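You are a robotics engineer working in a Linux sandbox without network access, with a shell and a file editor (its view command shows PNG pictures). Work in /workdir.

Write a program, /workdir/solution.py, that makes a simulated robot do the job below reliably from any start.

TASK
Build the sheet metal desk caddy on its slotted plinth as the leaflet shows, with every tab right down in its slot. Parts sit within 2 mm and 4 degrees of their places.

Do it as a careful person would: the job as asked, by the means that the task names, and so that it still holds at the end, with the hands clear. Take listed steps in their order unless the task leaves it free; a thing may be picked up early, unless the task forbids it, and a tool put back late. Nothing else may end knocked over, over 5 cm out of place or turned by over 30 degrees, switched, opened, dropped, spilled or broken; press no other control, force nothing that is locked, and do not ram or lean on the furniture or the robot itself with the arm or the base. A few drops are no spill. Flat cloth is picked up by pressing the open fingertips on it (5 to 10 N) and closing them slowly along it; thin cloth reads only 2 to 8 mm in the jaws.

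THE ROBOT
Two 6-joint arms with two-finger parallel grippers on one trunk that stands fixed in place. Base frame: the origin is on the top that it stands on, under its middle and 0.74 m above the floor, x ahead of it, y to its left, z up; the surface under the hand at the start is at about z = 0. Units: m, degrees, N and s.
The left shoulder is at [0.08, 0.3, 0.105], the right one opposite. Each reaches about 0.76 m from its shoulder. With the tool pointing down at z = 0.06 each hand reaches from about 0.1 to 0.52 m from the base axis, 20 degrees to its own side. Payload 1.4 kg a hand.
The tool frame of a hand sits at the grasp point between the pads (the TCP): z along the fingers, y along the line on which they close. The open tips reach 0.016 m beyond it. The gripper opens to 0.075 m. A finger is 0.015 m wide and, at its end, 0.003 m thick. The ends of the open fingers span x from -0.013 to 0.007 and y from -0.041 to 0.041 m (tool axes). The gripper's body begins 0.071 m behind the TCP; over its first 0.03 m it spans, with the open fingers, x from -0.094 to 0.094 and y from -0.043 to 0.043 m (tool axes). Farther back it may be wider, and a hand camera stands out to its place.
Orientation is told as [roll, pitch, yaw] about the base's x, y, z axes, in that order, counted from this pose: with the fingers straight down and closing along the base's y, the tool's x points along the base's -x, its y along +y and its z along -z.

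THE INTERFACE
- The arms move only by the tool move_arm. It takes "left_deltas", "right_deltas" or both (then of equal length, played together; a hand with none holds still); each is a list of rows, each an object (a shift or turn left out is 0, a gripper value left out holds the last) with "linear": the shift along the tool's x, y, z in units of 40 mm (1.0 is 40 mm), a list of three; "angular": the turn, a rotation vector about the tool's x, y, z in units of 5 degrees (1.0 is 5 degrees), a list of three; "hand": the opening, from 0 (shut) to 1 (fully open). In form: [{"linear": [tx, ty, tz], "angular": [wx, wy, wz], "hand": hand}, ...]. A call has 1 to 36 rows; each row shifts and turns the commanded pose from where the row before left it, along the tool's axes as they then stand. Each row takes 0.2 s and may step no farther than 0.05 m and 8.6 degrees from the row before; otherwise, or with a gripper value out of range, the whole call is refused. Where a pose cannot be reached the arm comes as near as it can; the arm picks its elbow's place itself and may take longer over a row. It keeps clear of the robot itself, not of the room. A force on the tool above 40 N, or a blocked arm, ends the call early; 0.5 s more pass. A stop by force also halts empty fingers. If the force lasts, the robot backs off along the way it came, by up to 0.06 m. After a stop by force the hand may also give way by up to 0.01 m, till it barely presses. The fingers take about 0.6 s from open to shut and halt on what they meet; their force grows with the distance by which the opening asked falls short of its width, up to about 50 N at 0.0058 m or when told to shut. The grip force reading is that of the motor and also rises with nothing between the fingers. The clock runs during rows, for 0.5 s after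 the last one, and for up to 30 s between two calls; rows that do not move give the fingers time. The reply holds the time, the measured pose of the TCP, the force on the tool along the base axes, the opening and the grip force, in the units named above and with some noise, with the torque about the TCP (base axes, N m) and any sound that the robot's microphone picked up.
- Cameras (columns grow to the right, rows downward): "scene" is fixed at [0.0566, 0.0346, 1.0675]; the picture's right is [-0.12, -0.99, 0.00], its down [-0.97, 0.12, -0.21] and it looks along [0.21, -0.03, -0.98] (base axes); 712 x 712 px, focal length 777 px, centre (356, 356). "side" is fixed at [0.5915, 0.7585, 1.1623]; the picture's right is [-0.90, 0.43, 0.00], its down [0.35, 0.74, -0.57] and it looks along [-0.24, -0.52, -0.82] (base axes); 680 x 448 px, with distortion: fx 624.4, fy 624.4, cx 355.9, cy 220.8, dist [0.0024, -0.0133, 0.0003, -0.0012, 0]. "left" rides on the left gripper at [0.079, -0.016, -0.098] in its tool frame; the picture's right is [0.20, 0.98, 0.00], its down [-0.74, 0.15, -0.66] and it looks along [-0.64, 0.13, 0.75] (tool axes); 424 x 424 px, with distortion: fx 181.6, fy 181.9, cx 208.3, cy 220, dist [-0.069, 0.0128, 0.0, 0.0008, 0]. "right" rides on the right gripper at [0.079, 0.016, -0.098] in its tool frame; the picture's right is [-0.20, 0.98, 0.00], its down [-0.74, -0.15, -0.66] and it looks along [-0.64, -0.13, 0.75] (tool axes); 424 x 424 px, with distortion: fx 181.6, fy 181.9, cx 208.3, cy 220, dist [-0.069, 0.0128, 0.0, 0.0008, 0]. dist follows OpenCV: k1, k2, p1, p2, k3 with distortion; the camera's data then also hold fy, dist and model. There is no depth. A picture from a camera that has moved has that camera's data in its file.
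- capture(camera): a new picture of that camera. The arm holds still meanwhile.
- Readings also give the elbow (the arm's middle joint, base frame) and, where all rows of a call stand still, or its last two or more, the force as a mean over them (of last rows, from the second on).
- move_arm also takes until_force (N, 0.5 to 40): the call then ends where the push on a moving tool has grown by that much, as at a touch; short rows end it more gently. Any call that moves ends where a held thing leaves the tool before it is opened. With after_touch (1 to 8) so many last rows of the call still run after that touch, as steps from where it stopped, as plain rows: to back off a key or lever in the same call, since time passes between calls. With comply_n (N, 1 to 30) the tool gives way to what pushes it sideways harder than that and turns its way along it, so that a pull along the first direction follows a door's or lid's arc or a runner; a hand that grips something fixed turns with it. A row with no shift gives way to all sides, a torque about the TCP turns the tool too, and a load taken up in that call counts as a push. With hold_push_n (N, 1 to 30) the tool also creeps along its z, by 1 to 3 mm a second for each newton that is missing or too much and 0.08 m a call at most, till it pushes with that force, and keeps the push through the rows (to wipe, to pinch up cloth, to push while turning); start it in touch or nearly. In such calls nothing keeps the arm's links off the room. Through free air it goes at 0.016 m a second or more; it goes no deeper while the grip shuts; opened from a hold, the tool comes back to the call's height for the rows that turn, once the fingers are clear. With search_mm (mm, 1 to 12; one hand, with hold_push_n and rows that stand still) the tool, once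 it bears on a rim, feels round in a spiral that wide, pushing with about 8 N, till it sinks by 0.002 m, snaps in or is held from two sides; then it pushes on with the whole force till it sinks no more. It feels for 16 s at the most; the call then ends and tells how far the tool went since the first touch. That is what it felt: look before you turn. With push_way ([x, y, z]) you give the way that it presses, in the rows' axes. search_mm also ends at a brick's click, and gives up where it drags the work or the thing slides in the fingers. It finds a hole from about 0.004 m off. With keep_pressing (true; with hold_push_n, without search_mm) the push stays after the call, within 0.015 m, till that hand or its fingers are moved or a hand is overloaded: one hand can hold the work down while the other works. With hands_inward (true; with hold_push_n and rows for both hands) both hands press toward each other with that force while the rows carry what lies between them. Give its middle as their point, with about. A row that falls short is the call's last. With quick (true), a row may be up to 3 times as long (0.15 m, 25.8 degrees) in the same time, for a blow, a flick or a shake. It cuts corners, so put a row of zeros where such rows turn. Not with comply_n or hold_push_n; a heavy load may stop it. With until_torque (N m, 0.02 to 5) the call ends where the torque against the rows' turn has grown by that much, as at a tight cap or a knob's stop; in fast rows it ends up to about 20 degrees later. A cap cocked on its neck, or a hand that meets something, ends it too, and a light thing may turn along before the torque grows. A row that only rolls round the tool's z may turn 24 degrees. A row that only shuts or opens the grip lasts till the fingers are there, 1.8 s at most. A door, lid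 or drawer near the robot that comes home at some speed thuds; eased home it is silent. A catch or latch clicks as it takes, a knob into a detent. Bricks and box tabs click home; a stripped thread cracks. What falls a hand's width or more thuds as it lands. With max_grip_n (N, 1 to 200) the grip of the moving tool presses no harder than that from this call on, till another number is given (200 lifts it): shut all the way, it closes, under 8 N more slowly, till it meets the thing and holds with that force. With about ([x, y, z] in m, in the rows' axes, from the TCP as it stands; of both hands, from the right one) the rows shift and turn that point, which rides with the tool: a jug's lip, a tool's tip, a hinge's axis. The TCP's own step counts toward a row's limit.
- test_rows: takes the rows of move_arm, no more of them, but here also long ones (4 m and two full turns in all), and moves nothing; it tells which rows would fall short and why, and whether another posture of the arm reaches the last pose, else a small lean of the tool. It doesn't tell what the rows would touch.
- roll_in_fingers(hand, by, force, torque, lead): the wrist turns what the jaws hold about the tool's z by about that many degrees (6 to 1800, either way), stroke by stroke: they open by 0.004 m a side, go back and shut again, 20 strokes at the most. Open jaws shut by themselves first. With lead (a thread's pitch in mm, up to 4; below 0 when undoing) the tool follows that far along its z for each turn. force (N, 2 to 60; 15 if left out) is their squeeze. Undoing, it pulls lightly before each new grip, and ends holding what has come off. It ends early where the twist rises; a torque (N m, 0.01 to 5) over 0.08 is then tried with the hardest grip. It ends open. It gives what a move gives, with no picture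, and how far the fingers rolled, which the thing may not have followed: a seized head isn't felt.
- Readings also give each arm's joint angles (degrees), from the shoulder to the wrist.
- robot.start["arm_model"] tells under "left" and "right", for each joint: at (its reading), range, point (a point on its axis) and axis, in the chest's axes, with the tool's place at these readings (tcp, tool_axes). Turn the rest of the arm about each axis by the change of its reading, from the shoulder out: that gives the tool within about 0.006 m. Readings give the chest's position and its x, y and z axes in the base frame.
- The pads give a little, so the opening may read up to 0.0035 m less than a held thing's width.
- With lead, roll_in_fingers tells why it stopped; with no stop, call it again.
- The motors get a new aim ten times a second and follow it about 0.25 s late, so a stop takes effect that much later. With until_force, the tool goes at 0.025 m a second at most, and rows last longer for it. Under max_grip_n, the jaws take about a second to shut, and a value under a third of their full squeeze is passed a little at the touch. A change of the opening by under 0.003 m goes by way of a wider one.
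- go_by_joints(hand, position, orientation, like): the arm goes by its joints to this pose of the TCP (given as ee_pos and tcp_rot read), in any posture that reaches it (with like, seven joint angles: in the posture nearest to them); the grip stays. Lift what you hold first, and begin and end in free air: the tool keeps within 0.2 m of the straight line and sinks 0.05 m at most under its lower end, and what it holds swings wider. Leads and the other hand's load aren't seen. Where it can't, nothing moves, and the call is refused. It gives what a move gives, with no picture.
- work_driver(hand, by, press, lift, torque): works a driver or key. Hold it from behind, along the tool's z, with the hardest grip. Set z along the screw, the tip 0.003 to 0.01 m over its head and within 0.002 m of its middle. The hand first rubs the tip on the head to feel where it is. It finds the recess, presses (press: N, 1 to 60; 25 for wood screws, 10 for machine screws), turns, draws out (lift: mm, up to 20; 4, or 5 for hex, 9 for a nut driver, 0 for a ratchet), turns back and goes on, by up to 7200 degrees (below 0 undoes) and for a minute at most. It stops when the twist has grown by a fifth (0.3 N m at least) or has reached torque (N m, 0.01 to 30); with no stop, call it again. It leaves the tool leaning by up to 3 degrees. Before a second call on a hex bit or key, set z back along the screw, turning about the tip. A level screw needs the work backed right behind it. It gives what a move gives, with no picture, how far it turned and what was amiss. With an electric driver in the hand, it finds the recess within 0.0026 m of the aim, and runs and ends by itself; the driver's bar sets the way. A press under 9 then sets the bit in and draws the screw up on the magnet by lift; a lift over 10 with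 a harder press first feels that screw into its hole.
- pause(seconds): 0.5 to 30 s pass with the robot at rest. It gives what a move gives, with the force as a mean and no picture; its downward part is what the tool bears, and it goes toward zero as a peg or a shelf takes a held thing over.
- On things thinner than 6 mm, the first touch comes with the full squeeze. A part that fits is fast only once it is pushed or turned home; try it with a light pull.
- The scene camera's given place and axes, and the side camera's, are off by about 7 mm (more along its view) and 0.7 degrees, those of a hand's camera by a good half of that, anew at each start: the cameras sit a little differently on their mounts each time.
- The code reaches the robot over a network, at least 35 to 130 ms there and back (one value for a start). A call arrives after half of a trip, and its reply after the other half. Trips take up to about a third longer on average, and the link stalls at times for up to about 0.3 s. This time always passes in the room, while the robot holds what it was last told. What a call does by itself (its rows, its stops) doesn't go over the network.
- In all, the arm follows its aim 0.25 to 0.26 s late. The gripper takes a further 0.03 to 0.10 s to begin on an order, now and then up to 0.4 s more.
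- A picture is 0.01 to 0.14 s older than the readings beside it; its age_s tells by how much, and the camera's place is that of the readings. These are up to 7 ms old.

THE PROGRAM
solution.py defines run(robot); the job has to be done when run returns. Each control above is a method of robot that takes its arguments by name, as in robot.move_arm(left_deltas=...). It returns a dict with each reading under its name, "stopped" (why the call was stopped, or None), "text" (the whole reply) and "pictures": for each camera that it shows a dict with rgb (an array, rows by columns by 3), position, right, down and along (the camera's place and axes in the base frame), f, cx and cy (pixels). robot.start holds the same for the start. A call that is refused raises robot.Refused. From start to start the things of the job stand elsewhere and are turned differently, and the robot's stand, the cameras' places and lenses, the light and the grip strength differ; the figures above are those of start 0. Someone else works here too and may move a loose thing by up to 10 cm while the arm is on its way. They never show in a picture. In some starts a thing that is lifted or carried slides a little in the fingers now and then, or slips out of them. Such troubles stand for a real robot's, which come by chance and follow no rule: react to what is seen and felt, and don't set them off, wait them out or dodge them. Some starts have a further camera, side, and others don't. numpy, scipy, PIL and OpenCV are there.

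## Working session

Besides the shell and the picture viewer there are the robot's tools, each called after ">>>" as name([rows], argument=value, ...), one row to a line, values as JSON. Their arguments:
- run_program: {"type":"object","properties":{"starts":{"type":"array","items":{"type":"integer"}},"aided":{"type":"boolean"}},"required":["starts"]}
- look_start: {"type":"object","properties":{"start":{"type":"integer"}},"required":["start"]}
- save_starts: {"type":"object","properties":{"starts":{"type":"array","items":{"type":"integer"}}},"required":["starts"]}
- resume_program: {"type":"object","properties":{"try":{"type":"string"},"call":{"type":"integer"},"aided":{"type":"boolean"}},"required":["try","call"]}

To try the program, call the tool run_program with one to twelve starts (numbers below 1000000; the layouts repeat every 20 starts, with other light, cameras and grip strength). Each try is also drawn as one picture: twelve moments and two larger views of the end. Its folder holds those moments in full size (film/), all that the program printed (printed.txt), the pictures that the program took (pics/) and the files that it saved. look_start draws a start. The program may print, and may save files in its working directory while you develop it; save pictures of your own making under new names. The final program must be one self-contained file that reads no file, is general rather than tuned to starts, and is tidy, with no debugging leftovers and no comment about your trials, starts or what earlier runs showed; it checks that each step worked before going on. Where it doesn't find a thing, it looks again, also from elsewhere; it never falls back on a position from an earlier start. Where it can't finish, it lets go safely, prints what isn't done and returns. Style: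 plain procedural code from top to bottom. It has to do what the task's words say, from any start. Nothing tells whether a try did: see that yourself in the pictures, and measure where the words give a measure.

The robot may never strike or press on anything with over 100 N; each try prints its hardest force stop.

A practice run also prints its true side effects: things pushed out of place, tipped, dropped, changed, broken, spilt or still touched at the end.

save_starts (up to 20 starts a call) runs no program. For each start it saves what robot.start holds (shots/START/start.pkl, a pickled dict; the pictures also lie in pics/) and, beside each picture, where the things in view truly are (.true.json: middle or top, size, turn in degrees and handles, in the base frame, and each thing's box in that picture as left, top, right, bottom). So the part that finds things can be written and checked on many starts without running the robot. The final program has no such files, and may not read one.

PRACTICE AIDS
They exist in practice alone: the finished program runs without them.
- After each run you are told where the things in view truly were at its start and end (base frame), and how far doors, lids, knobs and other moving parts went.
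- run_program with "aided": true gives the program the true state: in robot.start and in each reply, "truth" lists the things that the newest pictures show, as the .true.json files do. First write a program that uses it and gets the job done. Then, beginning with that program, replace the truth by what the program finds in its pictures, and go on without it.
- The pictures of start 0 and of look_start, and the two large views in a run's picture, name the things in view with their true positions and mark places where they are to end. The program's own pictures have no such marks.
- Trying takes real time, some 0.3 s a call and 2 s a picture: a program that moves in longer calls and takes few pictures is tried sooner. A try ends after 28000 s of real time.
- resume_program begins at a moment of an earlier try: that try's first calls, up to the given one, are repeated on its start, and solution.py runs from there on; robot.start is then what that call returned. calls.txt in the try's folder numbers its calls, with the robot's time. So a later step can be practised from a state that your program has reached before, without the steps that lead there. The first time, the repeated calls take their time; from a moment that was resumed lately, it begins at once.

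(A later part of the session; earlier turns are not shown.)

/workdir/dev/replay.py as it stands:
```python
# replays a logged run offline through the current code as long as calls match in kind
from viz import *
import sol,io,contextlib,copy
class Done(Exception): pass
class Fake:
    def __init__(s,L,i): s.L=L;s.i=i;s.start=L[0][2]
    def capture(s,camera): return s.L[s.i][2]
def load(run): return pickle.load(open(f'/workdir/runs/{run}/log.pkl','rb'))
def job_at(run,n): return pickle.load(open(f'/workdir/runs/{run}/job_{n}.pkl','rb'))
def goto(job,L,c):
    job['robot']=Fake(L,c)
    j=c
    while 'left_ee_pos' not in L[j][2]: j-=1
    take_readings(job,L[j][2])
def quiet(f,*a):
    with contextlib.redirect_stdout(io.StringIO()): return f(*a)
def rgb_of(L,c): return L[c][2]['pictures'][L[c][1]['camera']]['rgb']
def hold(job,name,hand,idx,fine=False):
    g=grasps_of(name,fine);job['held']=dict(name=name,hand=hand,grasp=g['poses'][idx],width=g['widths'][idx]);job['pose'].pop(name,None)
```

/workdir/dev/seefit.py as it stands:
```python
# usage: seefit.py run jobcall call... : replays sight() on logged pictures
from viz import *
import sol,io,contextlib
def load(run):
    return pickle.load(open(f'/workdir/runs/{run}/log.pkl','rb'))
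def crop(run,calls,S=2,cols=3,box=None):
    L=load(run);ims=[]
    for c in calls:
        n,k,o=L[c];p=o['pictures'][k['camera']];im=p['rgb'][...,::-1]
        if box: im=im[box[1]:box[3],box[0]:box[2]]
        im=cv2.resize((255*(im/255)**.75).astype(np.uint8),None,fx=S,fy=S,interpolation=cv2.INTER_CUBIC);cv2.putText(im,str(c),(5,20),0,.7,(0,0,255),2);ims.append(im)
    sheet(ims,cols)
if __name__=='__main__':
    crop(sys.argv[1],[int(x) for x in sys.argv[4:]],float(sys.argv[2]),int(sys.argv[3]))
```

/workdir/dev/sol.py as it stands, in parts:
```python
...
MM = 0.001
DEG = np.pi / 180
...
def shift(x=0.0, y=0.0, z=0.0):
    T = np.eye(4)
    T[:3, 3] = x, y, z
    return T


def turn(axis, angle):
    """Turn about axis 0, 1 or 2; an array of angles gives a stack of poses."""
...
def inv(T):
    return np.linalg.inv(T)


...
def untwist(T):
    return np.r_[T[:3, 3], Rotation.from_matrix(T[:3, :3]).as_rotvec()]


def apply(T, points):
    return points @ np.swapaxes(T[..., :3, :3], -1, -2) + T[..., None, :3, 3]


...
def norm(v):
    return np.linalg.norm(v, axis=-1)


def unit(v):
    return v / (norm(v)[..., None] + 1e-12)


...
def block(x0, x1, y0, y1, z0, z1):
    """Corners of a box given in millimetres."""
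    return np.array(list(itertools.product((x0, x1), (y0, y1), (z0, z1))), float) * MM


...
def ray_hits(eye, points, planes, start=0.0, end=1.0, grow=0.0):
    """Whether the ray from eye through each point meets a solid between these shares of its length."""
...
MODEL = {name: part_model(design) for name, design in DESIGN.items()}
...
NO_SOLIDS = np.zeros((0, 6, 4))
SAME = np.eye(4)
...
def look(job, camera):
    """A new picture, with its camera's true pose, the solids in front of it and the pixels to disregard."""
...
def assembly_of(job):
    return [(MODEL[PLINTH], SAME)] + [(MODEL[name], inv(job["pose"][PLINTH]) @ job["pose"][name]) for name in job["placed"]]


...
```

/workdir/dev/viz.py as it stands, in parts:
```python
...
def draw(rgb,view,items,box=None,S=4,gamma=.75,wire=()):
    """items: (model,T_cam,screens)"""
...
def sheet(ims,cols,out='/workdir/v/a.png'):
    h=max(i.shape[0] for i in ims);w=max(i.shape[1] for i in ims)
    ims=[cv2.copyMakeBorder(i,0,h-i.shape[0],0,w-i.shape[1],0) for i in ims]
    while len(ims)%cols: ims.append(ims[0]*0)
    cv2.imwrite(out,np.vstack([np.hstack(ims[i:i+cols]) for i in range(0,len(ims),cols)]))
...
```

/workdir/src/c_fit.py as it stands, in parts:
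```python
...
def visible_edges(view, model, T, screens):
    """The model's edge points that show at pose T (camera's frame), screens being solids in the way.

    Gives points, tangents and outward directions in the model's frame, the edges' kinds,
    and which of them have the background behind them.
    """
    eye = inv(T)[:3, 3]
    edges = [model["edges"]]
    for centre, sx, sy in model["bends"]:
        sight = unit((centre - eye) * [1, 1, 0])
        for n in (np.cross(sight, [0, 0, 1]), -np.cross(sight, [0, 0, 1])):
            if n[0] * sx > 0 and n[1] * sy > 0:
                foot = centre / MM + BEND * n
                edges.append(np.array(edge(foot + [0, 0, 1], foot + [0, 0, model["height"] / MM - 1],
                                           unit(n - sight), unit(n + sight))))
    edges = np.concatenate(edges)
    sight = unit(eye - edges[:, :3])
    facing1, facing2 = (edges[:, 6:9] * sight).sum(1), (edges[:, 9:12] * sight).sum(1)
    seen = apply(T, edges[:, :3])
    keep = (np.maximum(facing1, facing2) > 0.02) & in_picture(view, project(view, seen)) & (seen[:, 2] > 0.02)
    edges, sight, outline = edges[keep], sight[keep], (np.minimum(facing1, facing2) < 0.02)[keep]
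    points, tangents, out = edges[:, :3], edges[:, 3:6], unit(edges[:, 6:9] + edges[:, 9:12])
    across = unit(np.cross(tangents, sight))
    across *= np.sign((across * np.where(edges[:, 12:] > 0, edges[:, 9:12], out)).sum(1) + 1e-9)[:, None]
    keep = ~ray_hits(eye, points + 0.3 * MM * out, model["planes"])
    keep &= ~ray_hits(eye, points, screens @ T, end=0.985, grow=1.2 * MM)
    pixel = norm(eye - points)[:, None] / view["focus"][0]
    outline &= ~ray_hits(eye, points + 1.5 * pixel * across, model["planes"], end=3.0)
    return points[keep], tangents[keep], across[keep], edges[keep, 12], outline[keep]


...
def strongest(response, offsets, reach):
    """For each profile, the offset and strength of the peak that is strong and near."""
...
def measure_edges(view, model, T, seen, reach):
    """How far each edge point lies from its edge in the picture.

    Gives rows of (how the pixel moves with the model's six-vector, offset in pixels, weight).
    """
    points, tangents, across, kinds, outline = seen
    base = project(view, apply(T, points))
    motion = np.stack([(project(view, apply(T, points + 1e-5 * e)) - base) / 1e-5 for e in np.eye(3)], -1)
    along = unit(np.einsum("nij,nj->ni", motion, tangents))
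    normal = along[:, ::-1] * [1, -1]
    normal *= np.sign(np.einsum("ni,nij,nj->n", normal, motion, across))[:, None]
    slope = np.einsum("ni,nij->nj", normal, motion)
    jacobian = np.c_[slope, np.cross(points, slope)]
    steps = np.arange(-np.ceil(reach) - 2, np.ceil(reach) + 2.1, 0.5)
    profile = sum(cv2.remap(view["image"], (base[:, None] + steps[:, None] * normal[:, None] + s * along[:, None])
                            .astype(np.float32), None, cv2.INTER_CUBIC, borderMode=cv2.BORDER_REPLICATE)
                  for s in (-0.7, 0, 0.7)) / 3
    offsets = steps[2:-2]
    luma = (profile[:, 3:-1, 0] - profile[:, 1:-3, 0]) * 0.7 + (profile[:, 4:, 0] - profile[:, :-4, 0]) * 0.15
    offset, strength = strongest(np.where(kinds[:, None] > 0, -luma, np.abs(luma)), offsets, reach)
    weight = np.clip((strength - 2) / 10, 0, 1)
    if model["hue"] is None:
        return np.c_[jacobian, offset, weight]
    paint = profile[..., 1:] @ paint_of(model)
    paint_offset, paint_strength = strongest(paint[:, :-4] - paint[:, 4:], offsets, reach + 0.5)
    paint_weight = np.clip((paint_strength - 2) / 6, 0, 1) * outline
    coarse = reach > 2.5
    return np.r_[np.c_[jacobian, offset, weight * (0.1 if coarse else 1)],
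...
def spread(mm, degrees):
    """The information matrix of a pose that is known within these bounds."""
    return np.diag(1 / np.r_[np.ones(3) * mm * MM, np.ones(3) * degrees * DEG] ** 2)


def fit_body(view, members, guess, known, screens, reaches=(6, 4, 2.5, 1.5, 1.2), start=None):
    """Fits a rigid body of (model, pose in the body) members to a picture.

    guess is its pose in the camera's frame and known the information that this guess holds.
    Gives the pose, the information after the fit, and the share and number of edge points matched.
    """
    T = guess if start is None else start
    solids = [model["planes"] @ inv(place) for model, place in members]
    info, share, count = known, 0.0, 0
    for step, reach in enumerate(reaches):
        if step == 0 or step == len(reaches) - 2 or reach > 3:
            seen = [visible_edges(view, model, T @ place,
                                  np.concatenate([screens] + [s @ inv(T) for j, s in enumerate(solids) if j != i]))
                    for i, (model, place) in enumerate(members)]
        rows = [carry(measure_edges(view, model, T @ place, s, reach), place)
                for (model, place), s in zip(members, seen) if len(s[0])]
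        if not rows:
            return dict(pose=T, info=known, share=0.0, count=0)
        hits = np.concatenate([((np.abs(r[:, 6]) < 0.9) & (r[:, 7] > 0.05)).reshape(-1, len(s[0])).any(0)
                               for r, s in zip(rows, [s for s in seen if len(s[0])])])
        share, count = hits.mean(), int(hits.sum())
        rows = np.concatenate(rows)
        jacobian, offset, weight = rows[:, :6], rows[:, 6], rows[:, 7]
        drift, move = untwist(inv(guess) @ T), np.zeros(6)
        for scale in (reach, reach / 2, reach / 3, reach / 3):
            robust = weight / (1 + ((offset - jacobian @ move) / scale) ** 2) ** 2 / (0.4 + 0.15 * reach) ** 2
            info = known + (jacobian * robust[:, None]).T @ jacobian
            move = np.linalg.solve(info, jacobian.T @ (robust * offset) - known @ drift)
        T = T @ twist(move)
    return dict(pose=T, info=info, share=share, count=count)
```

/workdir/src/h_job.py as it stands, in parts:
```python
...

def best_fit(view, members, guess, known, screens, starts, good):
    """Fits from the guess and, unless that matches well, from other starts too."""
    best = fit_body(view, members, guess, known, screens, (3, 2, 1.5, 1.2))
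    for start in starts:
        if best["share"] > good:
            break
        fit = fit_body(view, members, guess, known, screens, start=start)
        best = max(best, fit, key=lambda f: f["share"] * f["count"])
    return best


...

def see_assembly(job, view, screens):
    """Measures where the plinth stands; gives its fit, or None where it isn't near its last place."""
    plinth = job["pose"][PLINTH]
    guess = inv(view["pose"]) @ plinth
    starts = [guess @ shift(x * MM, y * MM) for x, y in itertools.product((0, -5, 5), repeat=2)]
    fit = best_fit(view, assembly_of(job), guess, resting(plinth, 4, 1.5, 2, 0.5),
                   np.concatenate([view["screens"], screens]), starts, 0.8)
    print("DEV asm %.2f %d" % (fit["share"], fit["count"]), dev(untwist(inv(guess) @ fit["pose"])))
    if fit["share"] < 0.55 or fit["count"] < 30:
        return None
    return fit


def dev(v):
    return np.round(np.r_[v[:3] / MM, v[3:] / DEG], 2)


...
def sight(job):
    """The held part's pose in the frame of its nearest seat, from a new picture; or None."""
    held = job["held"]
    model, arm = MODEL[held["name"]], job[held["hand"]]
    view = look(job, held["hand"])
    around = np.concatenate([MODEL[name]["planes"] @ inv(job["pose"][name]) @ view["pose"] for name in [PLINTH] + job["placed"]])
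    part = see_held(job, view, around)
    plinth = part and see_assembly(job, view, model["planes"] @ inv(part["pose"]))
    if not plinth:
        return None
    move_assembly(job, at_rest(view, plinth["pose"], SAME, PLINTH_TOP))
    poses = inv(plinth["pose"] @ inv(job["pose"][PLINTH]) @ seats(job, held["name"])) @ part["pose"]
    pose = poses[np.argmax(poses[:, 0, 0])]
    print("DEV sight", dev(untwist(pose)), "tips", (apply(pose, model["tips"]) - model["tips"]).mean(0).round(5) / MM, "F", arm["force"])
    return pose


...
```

```bash
cd /workdir && cp -r src /tmp/src_016 && python - <<'EOF'
s=open('src/c_fit.py').read()
s=s.replace('''    Gives points, tangents and outward directions in the model's frame, the edges' kinds,
    and which of them have the background behind them.
''','''    Gives points, tangents and outward directions in the model's frame, how likely the brightness
    falls and rises outward there, and which of them have the background behind them.
''')
s=s.replace('''    edges, sight, outline = edges[keep], sight[keep], (np.minimum(facing1, facing2) < 0.02)[keep]
''','''    edges, sight, facing1, facing2 = edges[keep], sight[keep], facing1[keep], facing2[keep]
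    outline = np.minimum(facing1, facing2) < 0.02
''')
s=s.replace('''    keep = ~ray_hits(eye, points + 0.3 * MM * out, model["planes"])
''','''    # A face that looks up is brighter than the wall below it, and a pale one than anything behind it.
    odds, sky = np.ones((len(edges), 2)), (view["pose"] @ T)[2, :3]
    for top, side, facing in ((edges[:, 6:9], edges[:, 9:12], facing1), (edges[:, 9:12], edges[:, 6:9], facing2)):
        lit = (top @ sky > 0.8) & (facing > 0.1) & (~outline | (model["hue"] is None))
        odds[lit, ((across * side).sum(1) > 0)[lit].astype(int)] = 0.2
    odds[edges[:, 12] > 0] = 1, 0
    keep = ~ray_hits(eye, points + 0.3 * MM * out, model["planes"])
''')
s=s.replace("across[keep], edges[keep, 12], outline[keep]","across[keep], odds[keep], outline[keep]")
s=s.replace("points, tangents, across, kinds, outline = seen","points, tangents, across, odds, outline = seen")
s=s.replace("strongest(np.where(kinds[:, None] > 0, -luma, np.abs(luma)), offsets, reach)","strongest(np.maximum(-luma * odds[:, :1], luma * odds[:, 1:]), offsets, reach)")
s=s.replace('''    Gives the pose, the information after the fit, and the share and number of edge points matched.
''','''    Gives the pose, the information after the fit, the share and number of edge points matched,
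    and how sharply they match.
''')
s=s.replace("info, share, count = known, 0.0, 0\n","info, share, count, match = known, 0.0, 0, 0.0\n")
s=s.replace("return dict(pose=T, info=known, share=0.0, count=0)","return dict(pose=T, info=known, share=0.0, count=0, match=0.0)")
s=s.replace('''        hits = np.concatenate([((np.abs(r[:, 6]) < 0.9) & (r[:, 7] > 0.05)).reshape(-1, len(s[0])).any(0)
                               for r, s in zip(rows, [s for s in seen if len(s[0])])])
        share, count = hits.mean(), int(hits.sum())
''','''        found = [r.reshape(-1, len(s[0]), 8) for r, s in zip(rows, [s for s in seen if len(s[0])])]
        hits = np.concatenate([((np.abs(r[..., 6]) < 0.9) & (r[..., 7] > 0.05)).any(0) for r in found])
        match = np.concatenate([(np.sqrt(r[..., 7]) * np.exp(-(r[..., 6] / 0.8) ** 2)).max(0) for r in found]).mean()
        share, count = hits.mean(), int(hits.sum())
''')
s=s.replace("return dict(pose=T, info=info, share=share, count=count)","return dict(pose=T, info=info, share=share, count=count, match=match)")
s=s.replace('''def fit_body(''','''def moved_to(info, T):
    """An information matrix for one frame as that of a frame at pose T within it."""
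    R, lever = T[:3, :3], np.cross(T[:3, 3], T[:3, :3].T).T
    change = np.block([[R, lever], [np.zeros((3, 3)), R]])
    return change.T @ info @ change


def fit_body(''')
open('src/c_fit.py','w').write(s)

s=open('src/h_job.py').read()
a=s.index('def best_fit');b=s.index('def see_assembly')
s=s[:a]+'''def best_fit(view, members, guess, known, screens, near, far):
    """The best fit from the guess and the near starts, and from the far ones until one matches well."""
    fits = [fit_body(view, members, guess, known, screens, (3, 2, 1.5, 1.2), start) for start in [guess, *near]]
    for start in far:
        if max(fit["share"] for fit in fits) > 0.8:
            break
        fits.append(fit_body(view, members, guess, known, screens, start=start))
    most = max(fit["count"] for fit in fits)
    return max(fits, key=lambda fit: fit["match"] * (fit["count"] > 0.6 * most))


def see_held(job, view, screens=NO_SOLIDS):
    """Measures how the held part sits in the fingers; gives its fit, or None where it isn't there.

    What an earlier, fuller view told is kept, unless the part has plainly slid since.
    """
    held = job["held"]
    members, screens = [(MODEL[held["name"]], SAME)], np.concatenate([view["screens"], screens])
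    to_camera, place = inv(job[held["hand"]]["mount"]), inv(held["grasp"])
    fit = best = held.get("best")
    if best:
        give = inv(moved_to(spread(0.1, 0.1), inv(to_camera) @ best["pose"]))
        fit = fit_body(view, members, best["pose"], inv(2 * inv(best["info"]) + give), screens, (2, 1.5, 1.2))
    if not best or fit["match"] < 0.9 * held["match"]:
        slides = sorted(itertools.product((0, -3, 3, -7, 7), (0, 3, -3, 7, -7, 13), (0, -8, 8, -18, 18)),
                        key=lambda slide: norm(np.array(slide)))
        starts = [to_camera @ shift(x * MM, 0, z * MM) @ turn(1, angle * DEG) @ place for x, z, angle in slides]
        pinched = moved_to(spread(np.array([4, 0.6, 4]), np.array([0.7, 4, 0.7])), place)
        fresh = best_fit(view, members, to_camera @ place, pinched, screens, starts[1:9], starts[9::2])
        print("DEV fresh %.2f %.2f %d" % (fresh["match"], fresh["share"], fresh["count"]), fit and "was %.2f" % fit["match"])
        if not best or (fresh["match"] > fit["match"] + 0.07 and fresh["count"] > 0.9 * fit["count"]):
            fit = held["best"] = fresh
    held["match"] = fit["match"]
    print("DEV held %.2f %.2f %d" % (fit["match"], fit["share"], fit["count"]), dev(untwist(inv(to_camera) @ fit["pose"] @ inv(place))))
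    if fit["share"] < 0.55 or fit["count"] < 20:
        return None
    held["grasp"] = inv(fit["pose"]) @ to_camera
    return fit


'''+s[b:]
s=s.replace('''np.concatenate([view["screens"], screens]), starts, 0.8)''','''np.concatenate([view["screens"], screens]), [], starts)''')
s=s.replace('''print("DEV asm %.2f %d" % (fit["share"], fit["count"])''','''print("DEV asm %.2f %.2f %d" % (fit["match"], fit["share"], fit["count"])''')
open('src/h_job.py','w').write(s)
EOF
cat > dev/t21.py <<'EOF'
from replay import *
import re,glob
def episodes(run):
    out=[];job=None
    for l in open(f'/workdir/runs/{run}/printed.txt'):
        m=re.match(r'\[(\d+)\] (.*)',l)
        if not m: continue
        c,t=int(m[1]),m[2]
        if t.startswith('==== BUILD'): job=c
        m=re.match(r'DEV plan (.*) (left|right) (True|False) (\d+)',t)
        if m: out.append(dict(job=job,name=m[1],hand=m[2],fine=m[3]=='True',idx=int(m[4]),pics=[]))
        if t.startswith('DEV held'): out[-1]['pics'].append([c,None])
        if t.startswith('DEV sight'): out[-1]['pics'][-1][1]=t
    return [e for e in out if any(p[1] for p in e['pics'])]
if __name__=='__main__':
  verbose=len(sys.argv)>2
  for run in sys.argv[1].split(','):
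    L=load(run)
    for e in episodes(run):
        if verbose and sys.argv[2] not in e['name']: continue
        job=job_at(run,e['job']);hold(job,e['name'],e['hand'],e['idx'],e['fine'])
        pics=e['pics'] if len(e['pics'])<14 else e['pics'][:9]+e['pics'][-4:]
        rows=[]
        for c,t in pics:
            goto(job,L,c);f=(lambda g,*a:g(*a)) if verbose else quiet
            if t is None: f(see_held,job,look(job,e['hand']));continue
            p=f(sight,job)
            if verbose: print(c,'old',t[:60])
            if p is None: rows.append('None');continue
            tips=MODEL[e['name']]['tips'];d=(apply(p,tips)-tips)/MM
            if job[e['hand']]['force'][2]>2.4: rows.append('%.1f'%d[:,2].min() if d[:,2].mean()>5 else '(%.1f %.1f %.1f)'%tuple(d.mean(0)))
        print(run,e['name'],e['idx'],' '.join(rows))
EOF
cd dev; time python t21.py 016_start0,016_start1,016_start2,016_start3
```

```text
016_start0 tall letter pocket 62 (0.6 0.2 -0.2) (0.6 0.1 0.1)
016_start0 note pocket 63 7.6 7.6 7.6 7.6 7.6 7.6 (0.1 0.2 -0.4) (0.1 0.4 -0.4) (0.2 -0.1 0.0) (0.2 0.1 0.0)
016_start0 tall pen tube 44 8.6 8.7 8.6 8.6 8.5 8.6 9.8 9.7 9.8
016_start1 tall letter pocket 62 7.4 7.5 7.3 7.4 7.6 7.7 7.5 7.4 (0.5 -0.4 -0.7) (0.5 -0.5 -0.4)
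016_start1 note pocket 63 (0.4 0.4 0.6) (0.3 0.2 0.6)
016_start1 tall pen tube 45 8.9 9.1 9.3 9.3 9.2 9.3 (-3.0 0.5 1.9) (-3.1 0.5 1.7) (-2.6 0.3 1.1) (-2.1 0.1 0.9)
016_start1 middle pen tube 6 8.1 8.2 8.0 8.0 8.0 7.9 8.0 8.2 (0.1 -0.4 0.1) (0.1 -0.6 0.1)
016_start1 short pen tube 5 
016_start1 short pen tube 65 
016_start1 short pen tube 40 7.3 (-1.0 -0.4 -0.1) (-1.2 -0.3 0.1)
016_start1 clip well 88 7.6 7.5 7.3 (1.1 -0.0 -0.8) (1.2 0.4 -0.9)
016_start1 ticket pocket 5 7.6 (0.6 -0.7 0.1) (0.5 -0.8 0.0) (0.4 -0.9 0.1) (0.3 -0.9 0.2) (0.2 -0.6 0.2) (0.2 -0.7 0.2)
016_start2 tall letter pocket 62 (0.4 -0.3 0.4) (0.3 -0.4 0.4)
016_start2 note pocket 63 7.9 8.0 7.9 6.6 7.6 8.6 (-0.4 -0.2 0.5) (-0.3 -0.1 0.3)
016_start2 tall pen tube 4 7.8 (0.2 -0.6 0.1) (0.2 -0.5 0.2)
016_start2 middle pen tube 4 9.1 9.0
016_start3 tall letter pocket 18 (0.8 -0.8 -0.1) (0.7 -0.9 0.0)
real	2m8.981s
user	2m6.438s
sys	0m1.946s
```

```bash
cd /workdir/dev && python t21.py 016_start1 "tall pen" | cut -c1-130 | head -64; cat > t22.py <<'EOF'
from t21 import *
run,key=sys.argv[1:3];show=[int(x) for x in sys.argv[4:]];box=eval(sys.argv[3])
L=load(run);ims=[]
for e in episodes(run):
    if key not in e['name'] or not any(c in show for c,t in e['pics']): continue
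    name,hand=e['name'],e['hand']
    job=job_at(run,e['job']);hold(job,name,hand,e['idx'],e['fine'])
    for k,(c,t) in enumerate(e['pics']):
        if k>4 and c not in show: continue
        goto(job,L,c)
        if t is None: quiet(see_held,job,look(job,hand))
        else: quiet(sight,job)
        if c in show:
            view=look(job,hand);T=inv(job[hand]['mount'])@inv(job['held']['grasp'])
            around=np.concatenate([MODEL[n]["planes"]@inv(job["pose"][n])@view["pose"] for n in [PLINTH]+job["placed"]])
            items=[(MODEL[name],T,np.r_[view['screens'],around])]
            asm=t and quiet(see_assembly,job,view,MODEL[name]['planes']@inv(T))
            if asm:
                A=assembly_of(job)
                items+=[(m,asm['pose']@p,np.concatenate([view['screens'],MODEL[name]['planes']@inv(T)]+[m2['planes']@inv(asm['pose']@p2) for m2,p2 in A if m2 is not m])) for m,p in A]
            ims.append(draw(rgb_of(L,c),view,items,box=box,S=3))
sheet(ims,2)
EOF
python t22.py 016_start1 "tall pen" "[90,20,320,260]" 131 134 138 631
```

```text
DEV fresh 0.55 0.87 150 None
DEV held 0.55 0.87 150 [ 1.15 -0.3   0.75 -0.36  0.45  0.12]
DEV held 0.68 0.85 113 [ 0.14 -0.05 -0.3  -0.31  0.12  0.05]
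DEV asm 0.82 0.92 373 [ 0.05 -2.99 -0.71  0.11 -0.41 -0.05]
DEV sight [ 5.95  4.38 23.64  0.08  0.85  1.03] tips [ 5.83  4.39 23.64] F [2.4 1.7 0.3]
134 old DEV sight [ 4.7   4.77 23.92  0.35  1.44  0.34] tips [ 4.5  
DEV fresh 0.60 0.80 85 was 0.61
DEV held 0.61 0.87 93 [-0.12 -0.02  0.16  0.19 -0.02 -0.05]
DEV asm 0.85 0.96 358 [ 0.71  0.16 -0.92  0.22 -0.4  -0.02]
DEV sight [ 1.6  -0.25 12.01 -0.27 -0.43  1.04] tips [ 1.66 -0.29 12.01] F [1.6 1.2 1.1]
136 old DEV sight [-0.33  0.03 12.07 -0.07  0.65  0.67] tips [-0.42 
DEV held 0.58 0.85 86 [ 0.03  0.01  0.05  0.07 -0.04  0.04]
DEV asm 0.84 0.96 382 [ 0.9   0.07 -0.82  0.23 -0.31  0.08]
DEV sight [ 1.14 -0.68  9.32 -0.91 -1.17  0.94] tips [ 1.3  -0.81  9.32] F [1.3 0.4 4.2]
138 old DEV sight [-1.35 -0.47  9.48 -0.81  0.15  0.39] tips [-1.37 
DEV held 0.58 0.84 84 [ 0.02  0.   -0.09 -0.   -0.02  0.08]
DEV asm 0.82 0.97 395 [ 0.15 -0.44 -1.11  0.11 -0.27 -0.09]
DEV sight [ 1.81 -0.48  9.58 -0.83 -1.58  0.65] tips [ 2.03 -0.59  9.59] F [0.7 1.7 4.1]
141 old DEV sight [-0.54 -0.22  9.72 -0.69 -0.38  0.12] tips [-0.48 
DEV held 0.57 0.80 82 [-0.    0.01 -0.03  0.   -0.01 -0.07]
DEV asm 0.82 0.96 394 [ 0.92  0.15 -1.24  0.18 -0.19 -0.03]
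DEV sight [ 0.77  1.34  9.68 -0.09 -1.39  0.58] tips [0.97 1.32 9.68] F [1.2 1.1 3.8]
145 old DEV sight [-1.83  1.56  9.7   0.03  0.02  0.18] tips [-1.83 
DEV held 0.57 0.84 84 [-0.   -0.01  0.    0.02 -0.    0.06]
DEV asm 0.82 0.97 399 [ 0.35 -0.72 -1.27  0.19 -0.19 -0.04]
DEV sight [ 0.66  1.38  9.66 -0.07 -1.38  0.5 ] tips [0.85 1.37 9.67] F [-0.5  0.5  3.5]
148 old DEV sight [-1.96  1.6   9.66  0.07  0.09  0.02] tips [-1.97 
DEV held 0.60 0.82 84 [ 0.05 -0.   -0.05 -0.01 -0.02  0.05]
DEV asm 0.80 0.97 394 [ 1.23  0.25 -1.16  0.24 -0.28  0.14]
DEV sight [ 1.53  0.53  9.55 -0.19 -1.38  0.37] tips [1.72 0.5  9.55] F [1.4 0.1 4.8]
151 old DEV sight [-1.36  0.88  9.56  0.03  0.22 -0.25] tips [-1.39 
DEV held 0.58 0.83 84 [-0.06  0.    0.08  0.    0.04 -0.05]
DEV asm 0.80 0.98 399 [ 0.99 -0.14 -1.18  0.14 -0.24 -0.03]
DEV sight [ 1.51  0.62  9.71 -0.28 -1.61  0.46] tips [1.73 0.58 9.71] F [3.  2.1 5.2]
155 old DEV sight [-0.72  0.83  9.9  -0.16 -0.5   0.01] tips [-0.65 
DEV fresh 0.57 0.77 72 was 0.48
DEV held 0.57 0.77 72 [-0.39 -0.04 -0.6  -0.08  4.72  0.13]
DEV asm 0.81 0.93 337 [ 1.18  0.98 -1.16  0.32 -0.1   0.23]
DEV sight [-2.63  0.27  1.91  1.45  2.69  0.1 ] tips [-3.    0.48  1.92] F [ 3.1 -0.3  5.2]
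625 old DEV sight [-3.2   0.46  2.02  1.56  2.95 -0.2 ] tips [-3.61 
DEV held 0.55 0.72 65 [ 0.01 -0.01 -0.02 -0.04  0.11  0.02]
DEV asm 0.82 0.93 340 [ 0.97 -0.21 -1.34  0.33 -0.06  0.02]
DEV sight [-2.78  0.36  1.71  1.13  2.38  0.1 ] tips [-3.11  0.52  1.72] F [ 2.  -0.9  6.4]
627 old DEV sight [-3.17  0.51  1.8   1.23  2.54  0.02] tips [-3.53 
DEV held 0.53 0.74 65 [-0.07 -0.02 -0.01  0.03 -0.17  0.01]
DEV asm 0.83 0.95 356 [ 0.57 -0.31 -1.51  0.3   0.03  0.02]
DEV sight [-2.43  0.24  1.12  0.17  1.27  0.3 ] tips [-2.6   0.26  1.12] F [-0.1 -2.4  8.7]
629 old DEV sight [-3.2  -0.17  1.72 -0.21  1.2  -1.03] tips [-3.37 
DEV held 0.52 0.76 67 [ 0.08  0.05 -0.12  0.06 -0.01 -0.07]
DEV asm 0.79 0.94 383 [ 1.06 -0.41 -1.23  0.22 -0.01  0.11]
DEV sight [-2.05  0.11  0.93 -0.23  0.48 -0.07] tips [-2.11  0.07  0.93] F [ 1.2 -1.8 16.1]
631 old DEV sight [-2.05  0.    1.13 -0.32  0.33 -0.2 ] tips [-2.09 
016_start1 tall pen tube 45 8.9 9.1 9.3 9.3 9.2 9.3 (-3.0 0.5 1.9) (-3.1 0.5 1.7) (-2.6 0.3 1.1) (-2.1 0.1 0.9)
```

View /workdir/v/a.png

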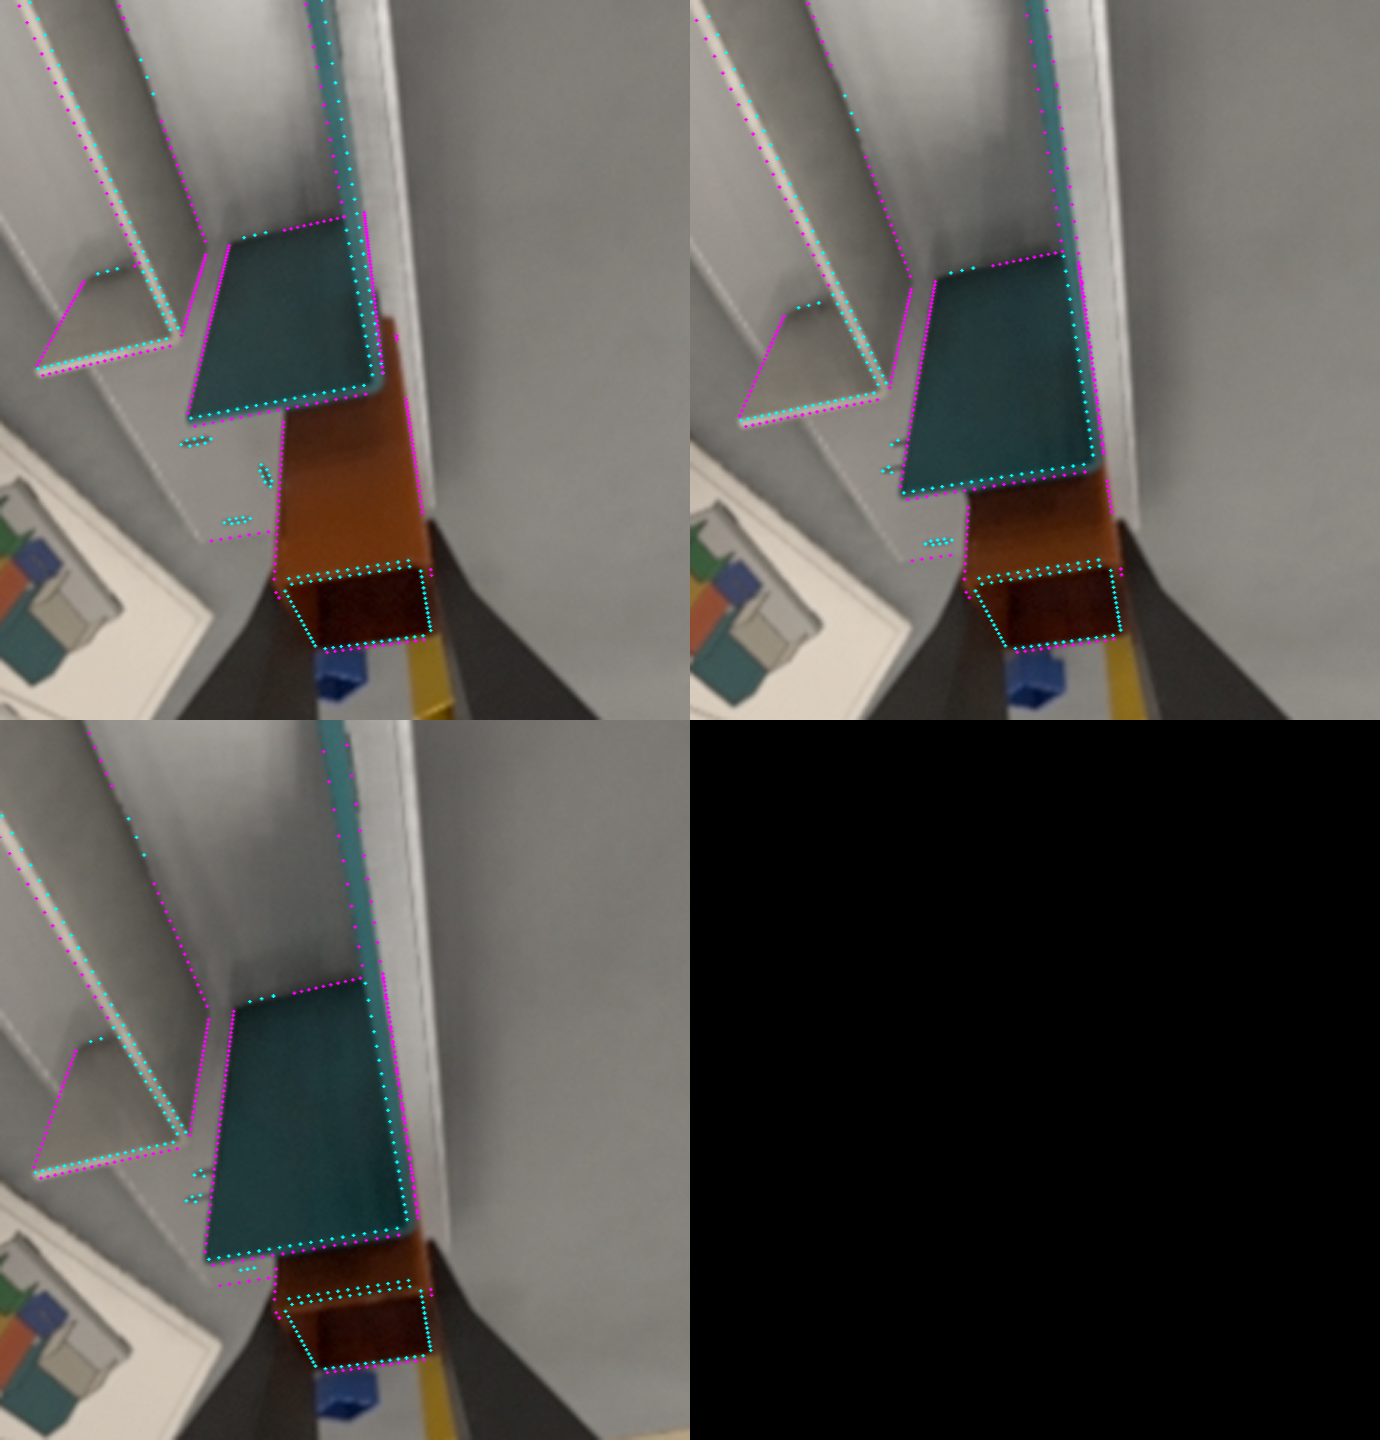

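```bash
cd /workdir && python - <<'EOF'
s=open('src/h_job.py').read()
s=s.replace('''    pose = poses[np.argmax(poses[:, 0, 0])]
''','''    pose = poses[np.argmax(poses[:, 0, 0])]
    held["line"] = unit((pose @ inv(part["pose"]))[:3, 3] - [0, 0, model["height"] / 3])
''')
open('src/h_job.py','w').write(s)
s=open('dev/t21.py').read()
s=s.replace("print(run,e['name'],e['idx'],' '.join(rows))","l=job['held'].get('line',np.ones(3));print(run,e['name'],e['idx'],(l/l[2])[:2].round(2),' '.join(rows))")
open('dev/t21.py','w').write(s)
EOF
cd dev; (python t21.py 016_start0,016_start2,016_start3 & python t21.py 016_start1; wait)
```

```text
016_start0 tall letter pocket 62 [-0.53  0.03] (0.6 0.2 -0.2) (0.6 0.1 0.1)
016_start0 note pocket 63 [-1.    0.33] 7.6 7.6 7.6 7.6 7.6 7.6 (0.1 0.2 -0.4) (0.1 0.4 -0.4) (0.2 -0.1 0.0) (0.2 0.1 0.0)
016_start0 tall pen tube 44 [-0.54  0.09] 8.6 8.7 8.6 8.6 8.5 8.6 9.8 9.7 9.8
016_start2 tall letter pocket 62 [-0.49  0.03] (0.4 -0.3 0.4) (0.3 -0.4 0.4)
016_start2 note pocket 63 [-1.07  0.39] 7.9 8.0 7.9 6.6 7.6 8.6 (-0.4 -0.2 0.5) (-0.3 -0.1 0.3)
016_start2 tall pen tube 4 [0.16 0.53] 7.8 (0.2 -0.6 0.1) (0.2 -0.5 0.2)
016_start2 middle pen tube 4 [-0.11  0.5 ] 9.1 9.0
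016_start3 tall letter pocket 18 [-0.63  1.29] (0.8 -0.8 -0.1) (0.7 -0.9 0.0)Traceback (most recent call last):
  File "/workdir/dev/t21.py", line 1, in <module>
    from replay import *
  File "/workdir/dev/replay.py", line 2, in <module>
    from viz import *
  File "/workdir/dev/viz.py", line 5, in <module>
    np.set_printoptions(precision=3,suppress=True,linewidth=170)
    ^^
NameError: name 'np' is not defined
```

```bash
cd /workdir && cat > dev/build.py <<'EOF'
import glob,sys,os
src=''.join(open(f).read() for f in sorted(glob.glob('/workdir/src/*.py'))).rstrip()+'\n'
if not os.path.exists('/workdir/dev/sol.py') or open('/workdir/dev/sol.py').read()!=src:
    open('/workdir/dev/sol.%d'%os.getpid(),'w').write(src);os.replace('/workdir/dev/sol.%d'%os.getpid(),'/workdir/dev/sol.py')
EOF
cd dev; python t21.py 016_start1; grep -E "plan|dropped|lost|release|not seen|stopped|pick |down|lifted" ../runs/016_start1/printed.txt | sed -n '/short pen/,$p' | cut -c1-150; python seefit.py 016_start1 1.1 3 740 741 763 765 767 768
```

```text
016_start1 tall letter pocket 62 [-0.55  0.25] 7.4 7.5 7.3 7.4 7.6 7.7 7.5 7.4 (0.5 -0.4 -0.7) (0.5 -0.5 -0.4)
016_start1 note pocket 63 [-1.05  0.39] (0.4 0.4 0.6) (0.3 0.2 0.6)
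016_start1 tall pen tube 45 [-0.91  0.14] 8.9 9.1 9.3 9.3 9.2 9.3 (-3.0 0.5 1.9) (-3.1 0.5 1.7) (-2.6 0.3 1.1) (-2.1 0.1 0.9)
016_start1 middle pen tube 6 [-0.22  1.44] 8.1 8.2 8.0 8.0 8.0 7.9 8.0 8.2 (0.1 -0.4 0.1) (0.1 -0.6 0.1)
016_start1 short pen tube 5 [0.17 0.74] 
016_start1 short pen tube 65 [ 0.98 -0.1 ] 
016_start1 short pen tube 40 [ 0.39 -0.13] 7.3 (-1.0 -0.4 -0.1) (-1.2 -0.3 0.1)
016_start1 clip well 88 [-1.16 -0.01] 7.6 7.5 7.3 (1.1 -0.0 -0.8) (1.2 0.4 -0.9)
016_start1 ticket pocket 5 [-0.17  1.  ] 7.6 (0.6 -0.7 0.1) (0.5 -0.8 0.0) (0.4 -0.9 0.1) (0.3 -0.9 0.2) (0.2 -0.6 0.2) (0.2 -0.7 0.2)
[723] DEV plan short pen tube right False 45 0.032 True t 1319.5
[725] DEV pick 0.99 0.97 [30.25 62.51 -3.25  0.17  0.33 -5.61]
[727] DEV plan short pen tube right False 5 0.032 True t 1332.9
[729] DEV pick 1.00 0.97 [-1.11  4.63 -1.98 -0.12 -0.46 -0.07]
[731] DEV pick 1.00 0.91 [-1.24  4.23 -1.92 -0.07 -0.32  0.44]
[732] DEV down None [ 0.12 -0.24  0.1  -0.07 -0.09  0.18]
[734] DEV lifted None 0.0309
[746] DEV release gap 7.5 7.5
[750] DEV plan short pen tube right False 65 0.032 True t 1392.0
[752] DEV pick 1.00 0.98 [-2.08 -1.19 -2.5   0.43  1.07  2.33]
[754] DEV pick 1.00 0.97 [-1.2  -1.18 -2.9   0.34  0.97  2.39]
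[755] DEV down None [-0.89 -0.08  0.46  0.03  0.01 -0.07]
[757] DEV lifted None 0.0316
[768] DEV dropped
[777] DEV plan short pen tube right False 78 0.032 False t 1461.8
[780] DEV pick 0.99 0.92 [-3.8   1.69 -4.56  0.46 -0.34 -0.09]
[781] DEV down None [-3.76  0.79 -1.32  0.01 -0.69  0.42]
[783] DEV lifted None 0.0306
[791] DEV release gap 7.5 7.5
[796] DEV plan short pen tube left False 41 0.032 True t 1519.3
[798] DEV pick 0.93 0.89 [ 1.83 -0.9  -2.81  0.62 -0.18  0.27]
[800] DEV pick 0.93 0.88 [ 1.74 -1.26 -3.61  0.74 -0.17 -0.17]
[802] DEV pick 0.94 0.73 [   1.17   -1.79   46.51 -126.23  126.84    0.64]
[804] DEV plan short pen tube left False 40 0.032 True t 1536.9
[807] DEV pick 0.99 0.79 [-0.06 -2.21 -3.07  0.07  0.11 -0.04]
[808] DEV down None [-0.92  1.21 -0.97 -0.01 -0.04 -0.12]
[810] DEV lifted None 0.0311
[827] DEV release gap 2.5 1.4660507789176906
[832] DEV plan clip well left False 88 0.002 True t 1593.6
[834] DEV pick 1.00 0.96 [ 0.75  3.14 -2.25  0.2  -0.73  0.15]
[835] DEV down None [-2.3  -1.81 -2.26  0.42  0.08 -0.11]
[837] DEV lifted None 0.0008
[862] DEV release gap 2.5 1.5732902724608862
[867] DEV plan ticket pocket right False 24 0.05 False t 1662.4
[869] DEV pick 0.98 0.90 [ 0.37 -5.98 -3.24  0.18 -0.29  0.7 ]
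[871] DEV pick 0.99 0.90 [ 1.05 -6.27 -2.68  0.16 -0.16  0.46]
[872] DEV down None [-1.48  1.13 -1.64 -0.2  -0.54 -0.08]
[874] DEV lifted None 0.049
[881] DEV release gap 7.5 7.5
[886] DEV lost ticket pocket None
[899] DEV plan ticket pocket left False 5 0.05 True t 1748.1
[901] DEV pick 0.99 0.96 [ 0.11  1.63  0.42 -0.55 -0.14 -0.13]
[902] DEV down None [-1.48 -0.74 -0.61  0.1   0.24  0.01]
[904] DEV lifted None 0.0494
[932] DEV release gap 2.5 1.809760778309321
```

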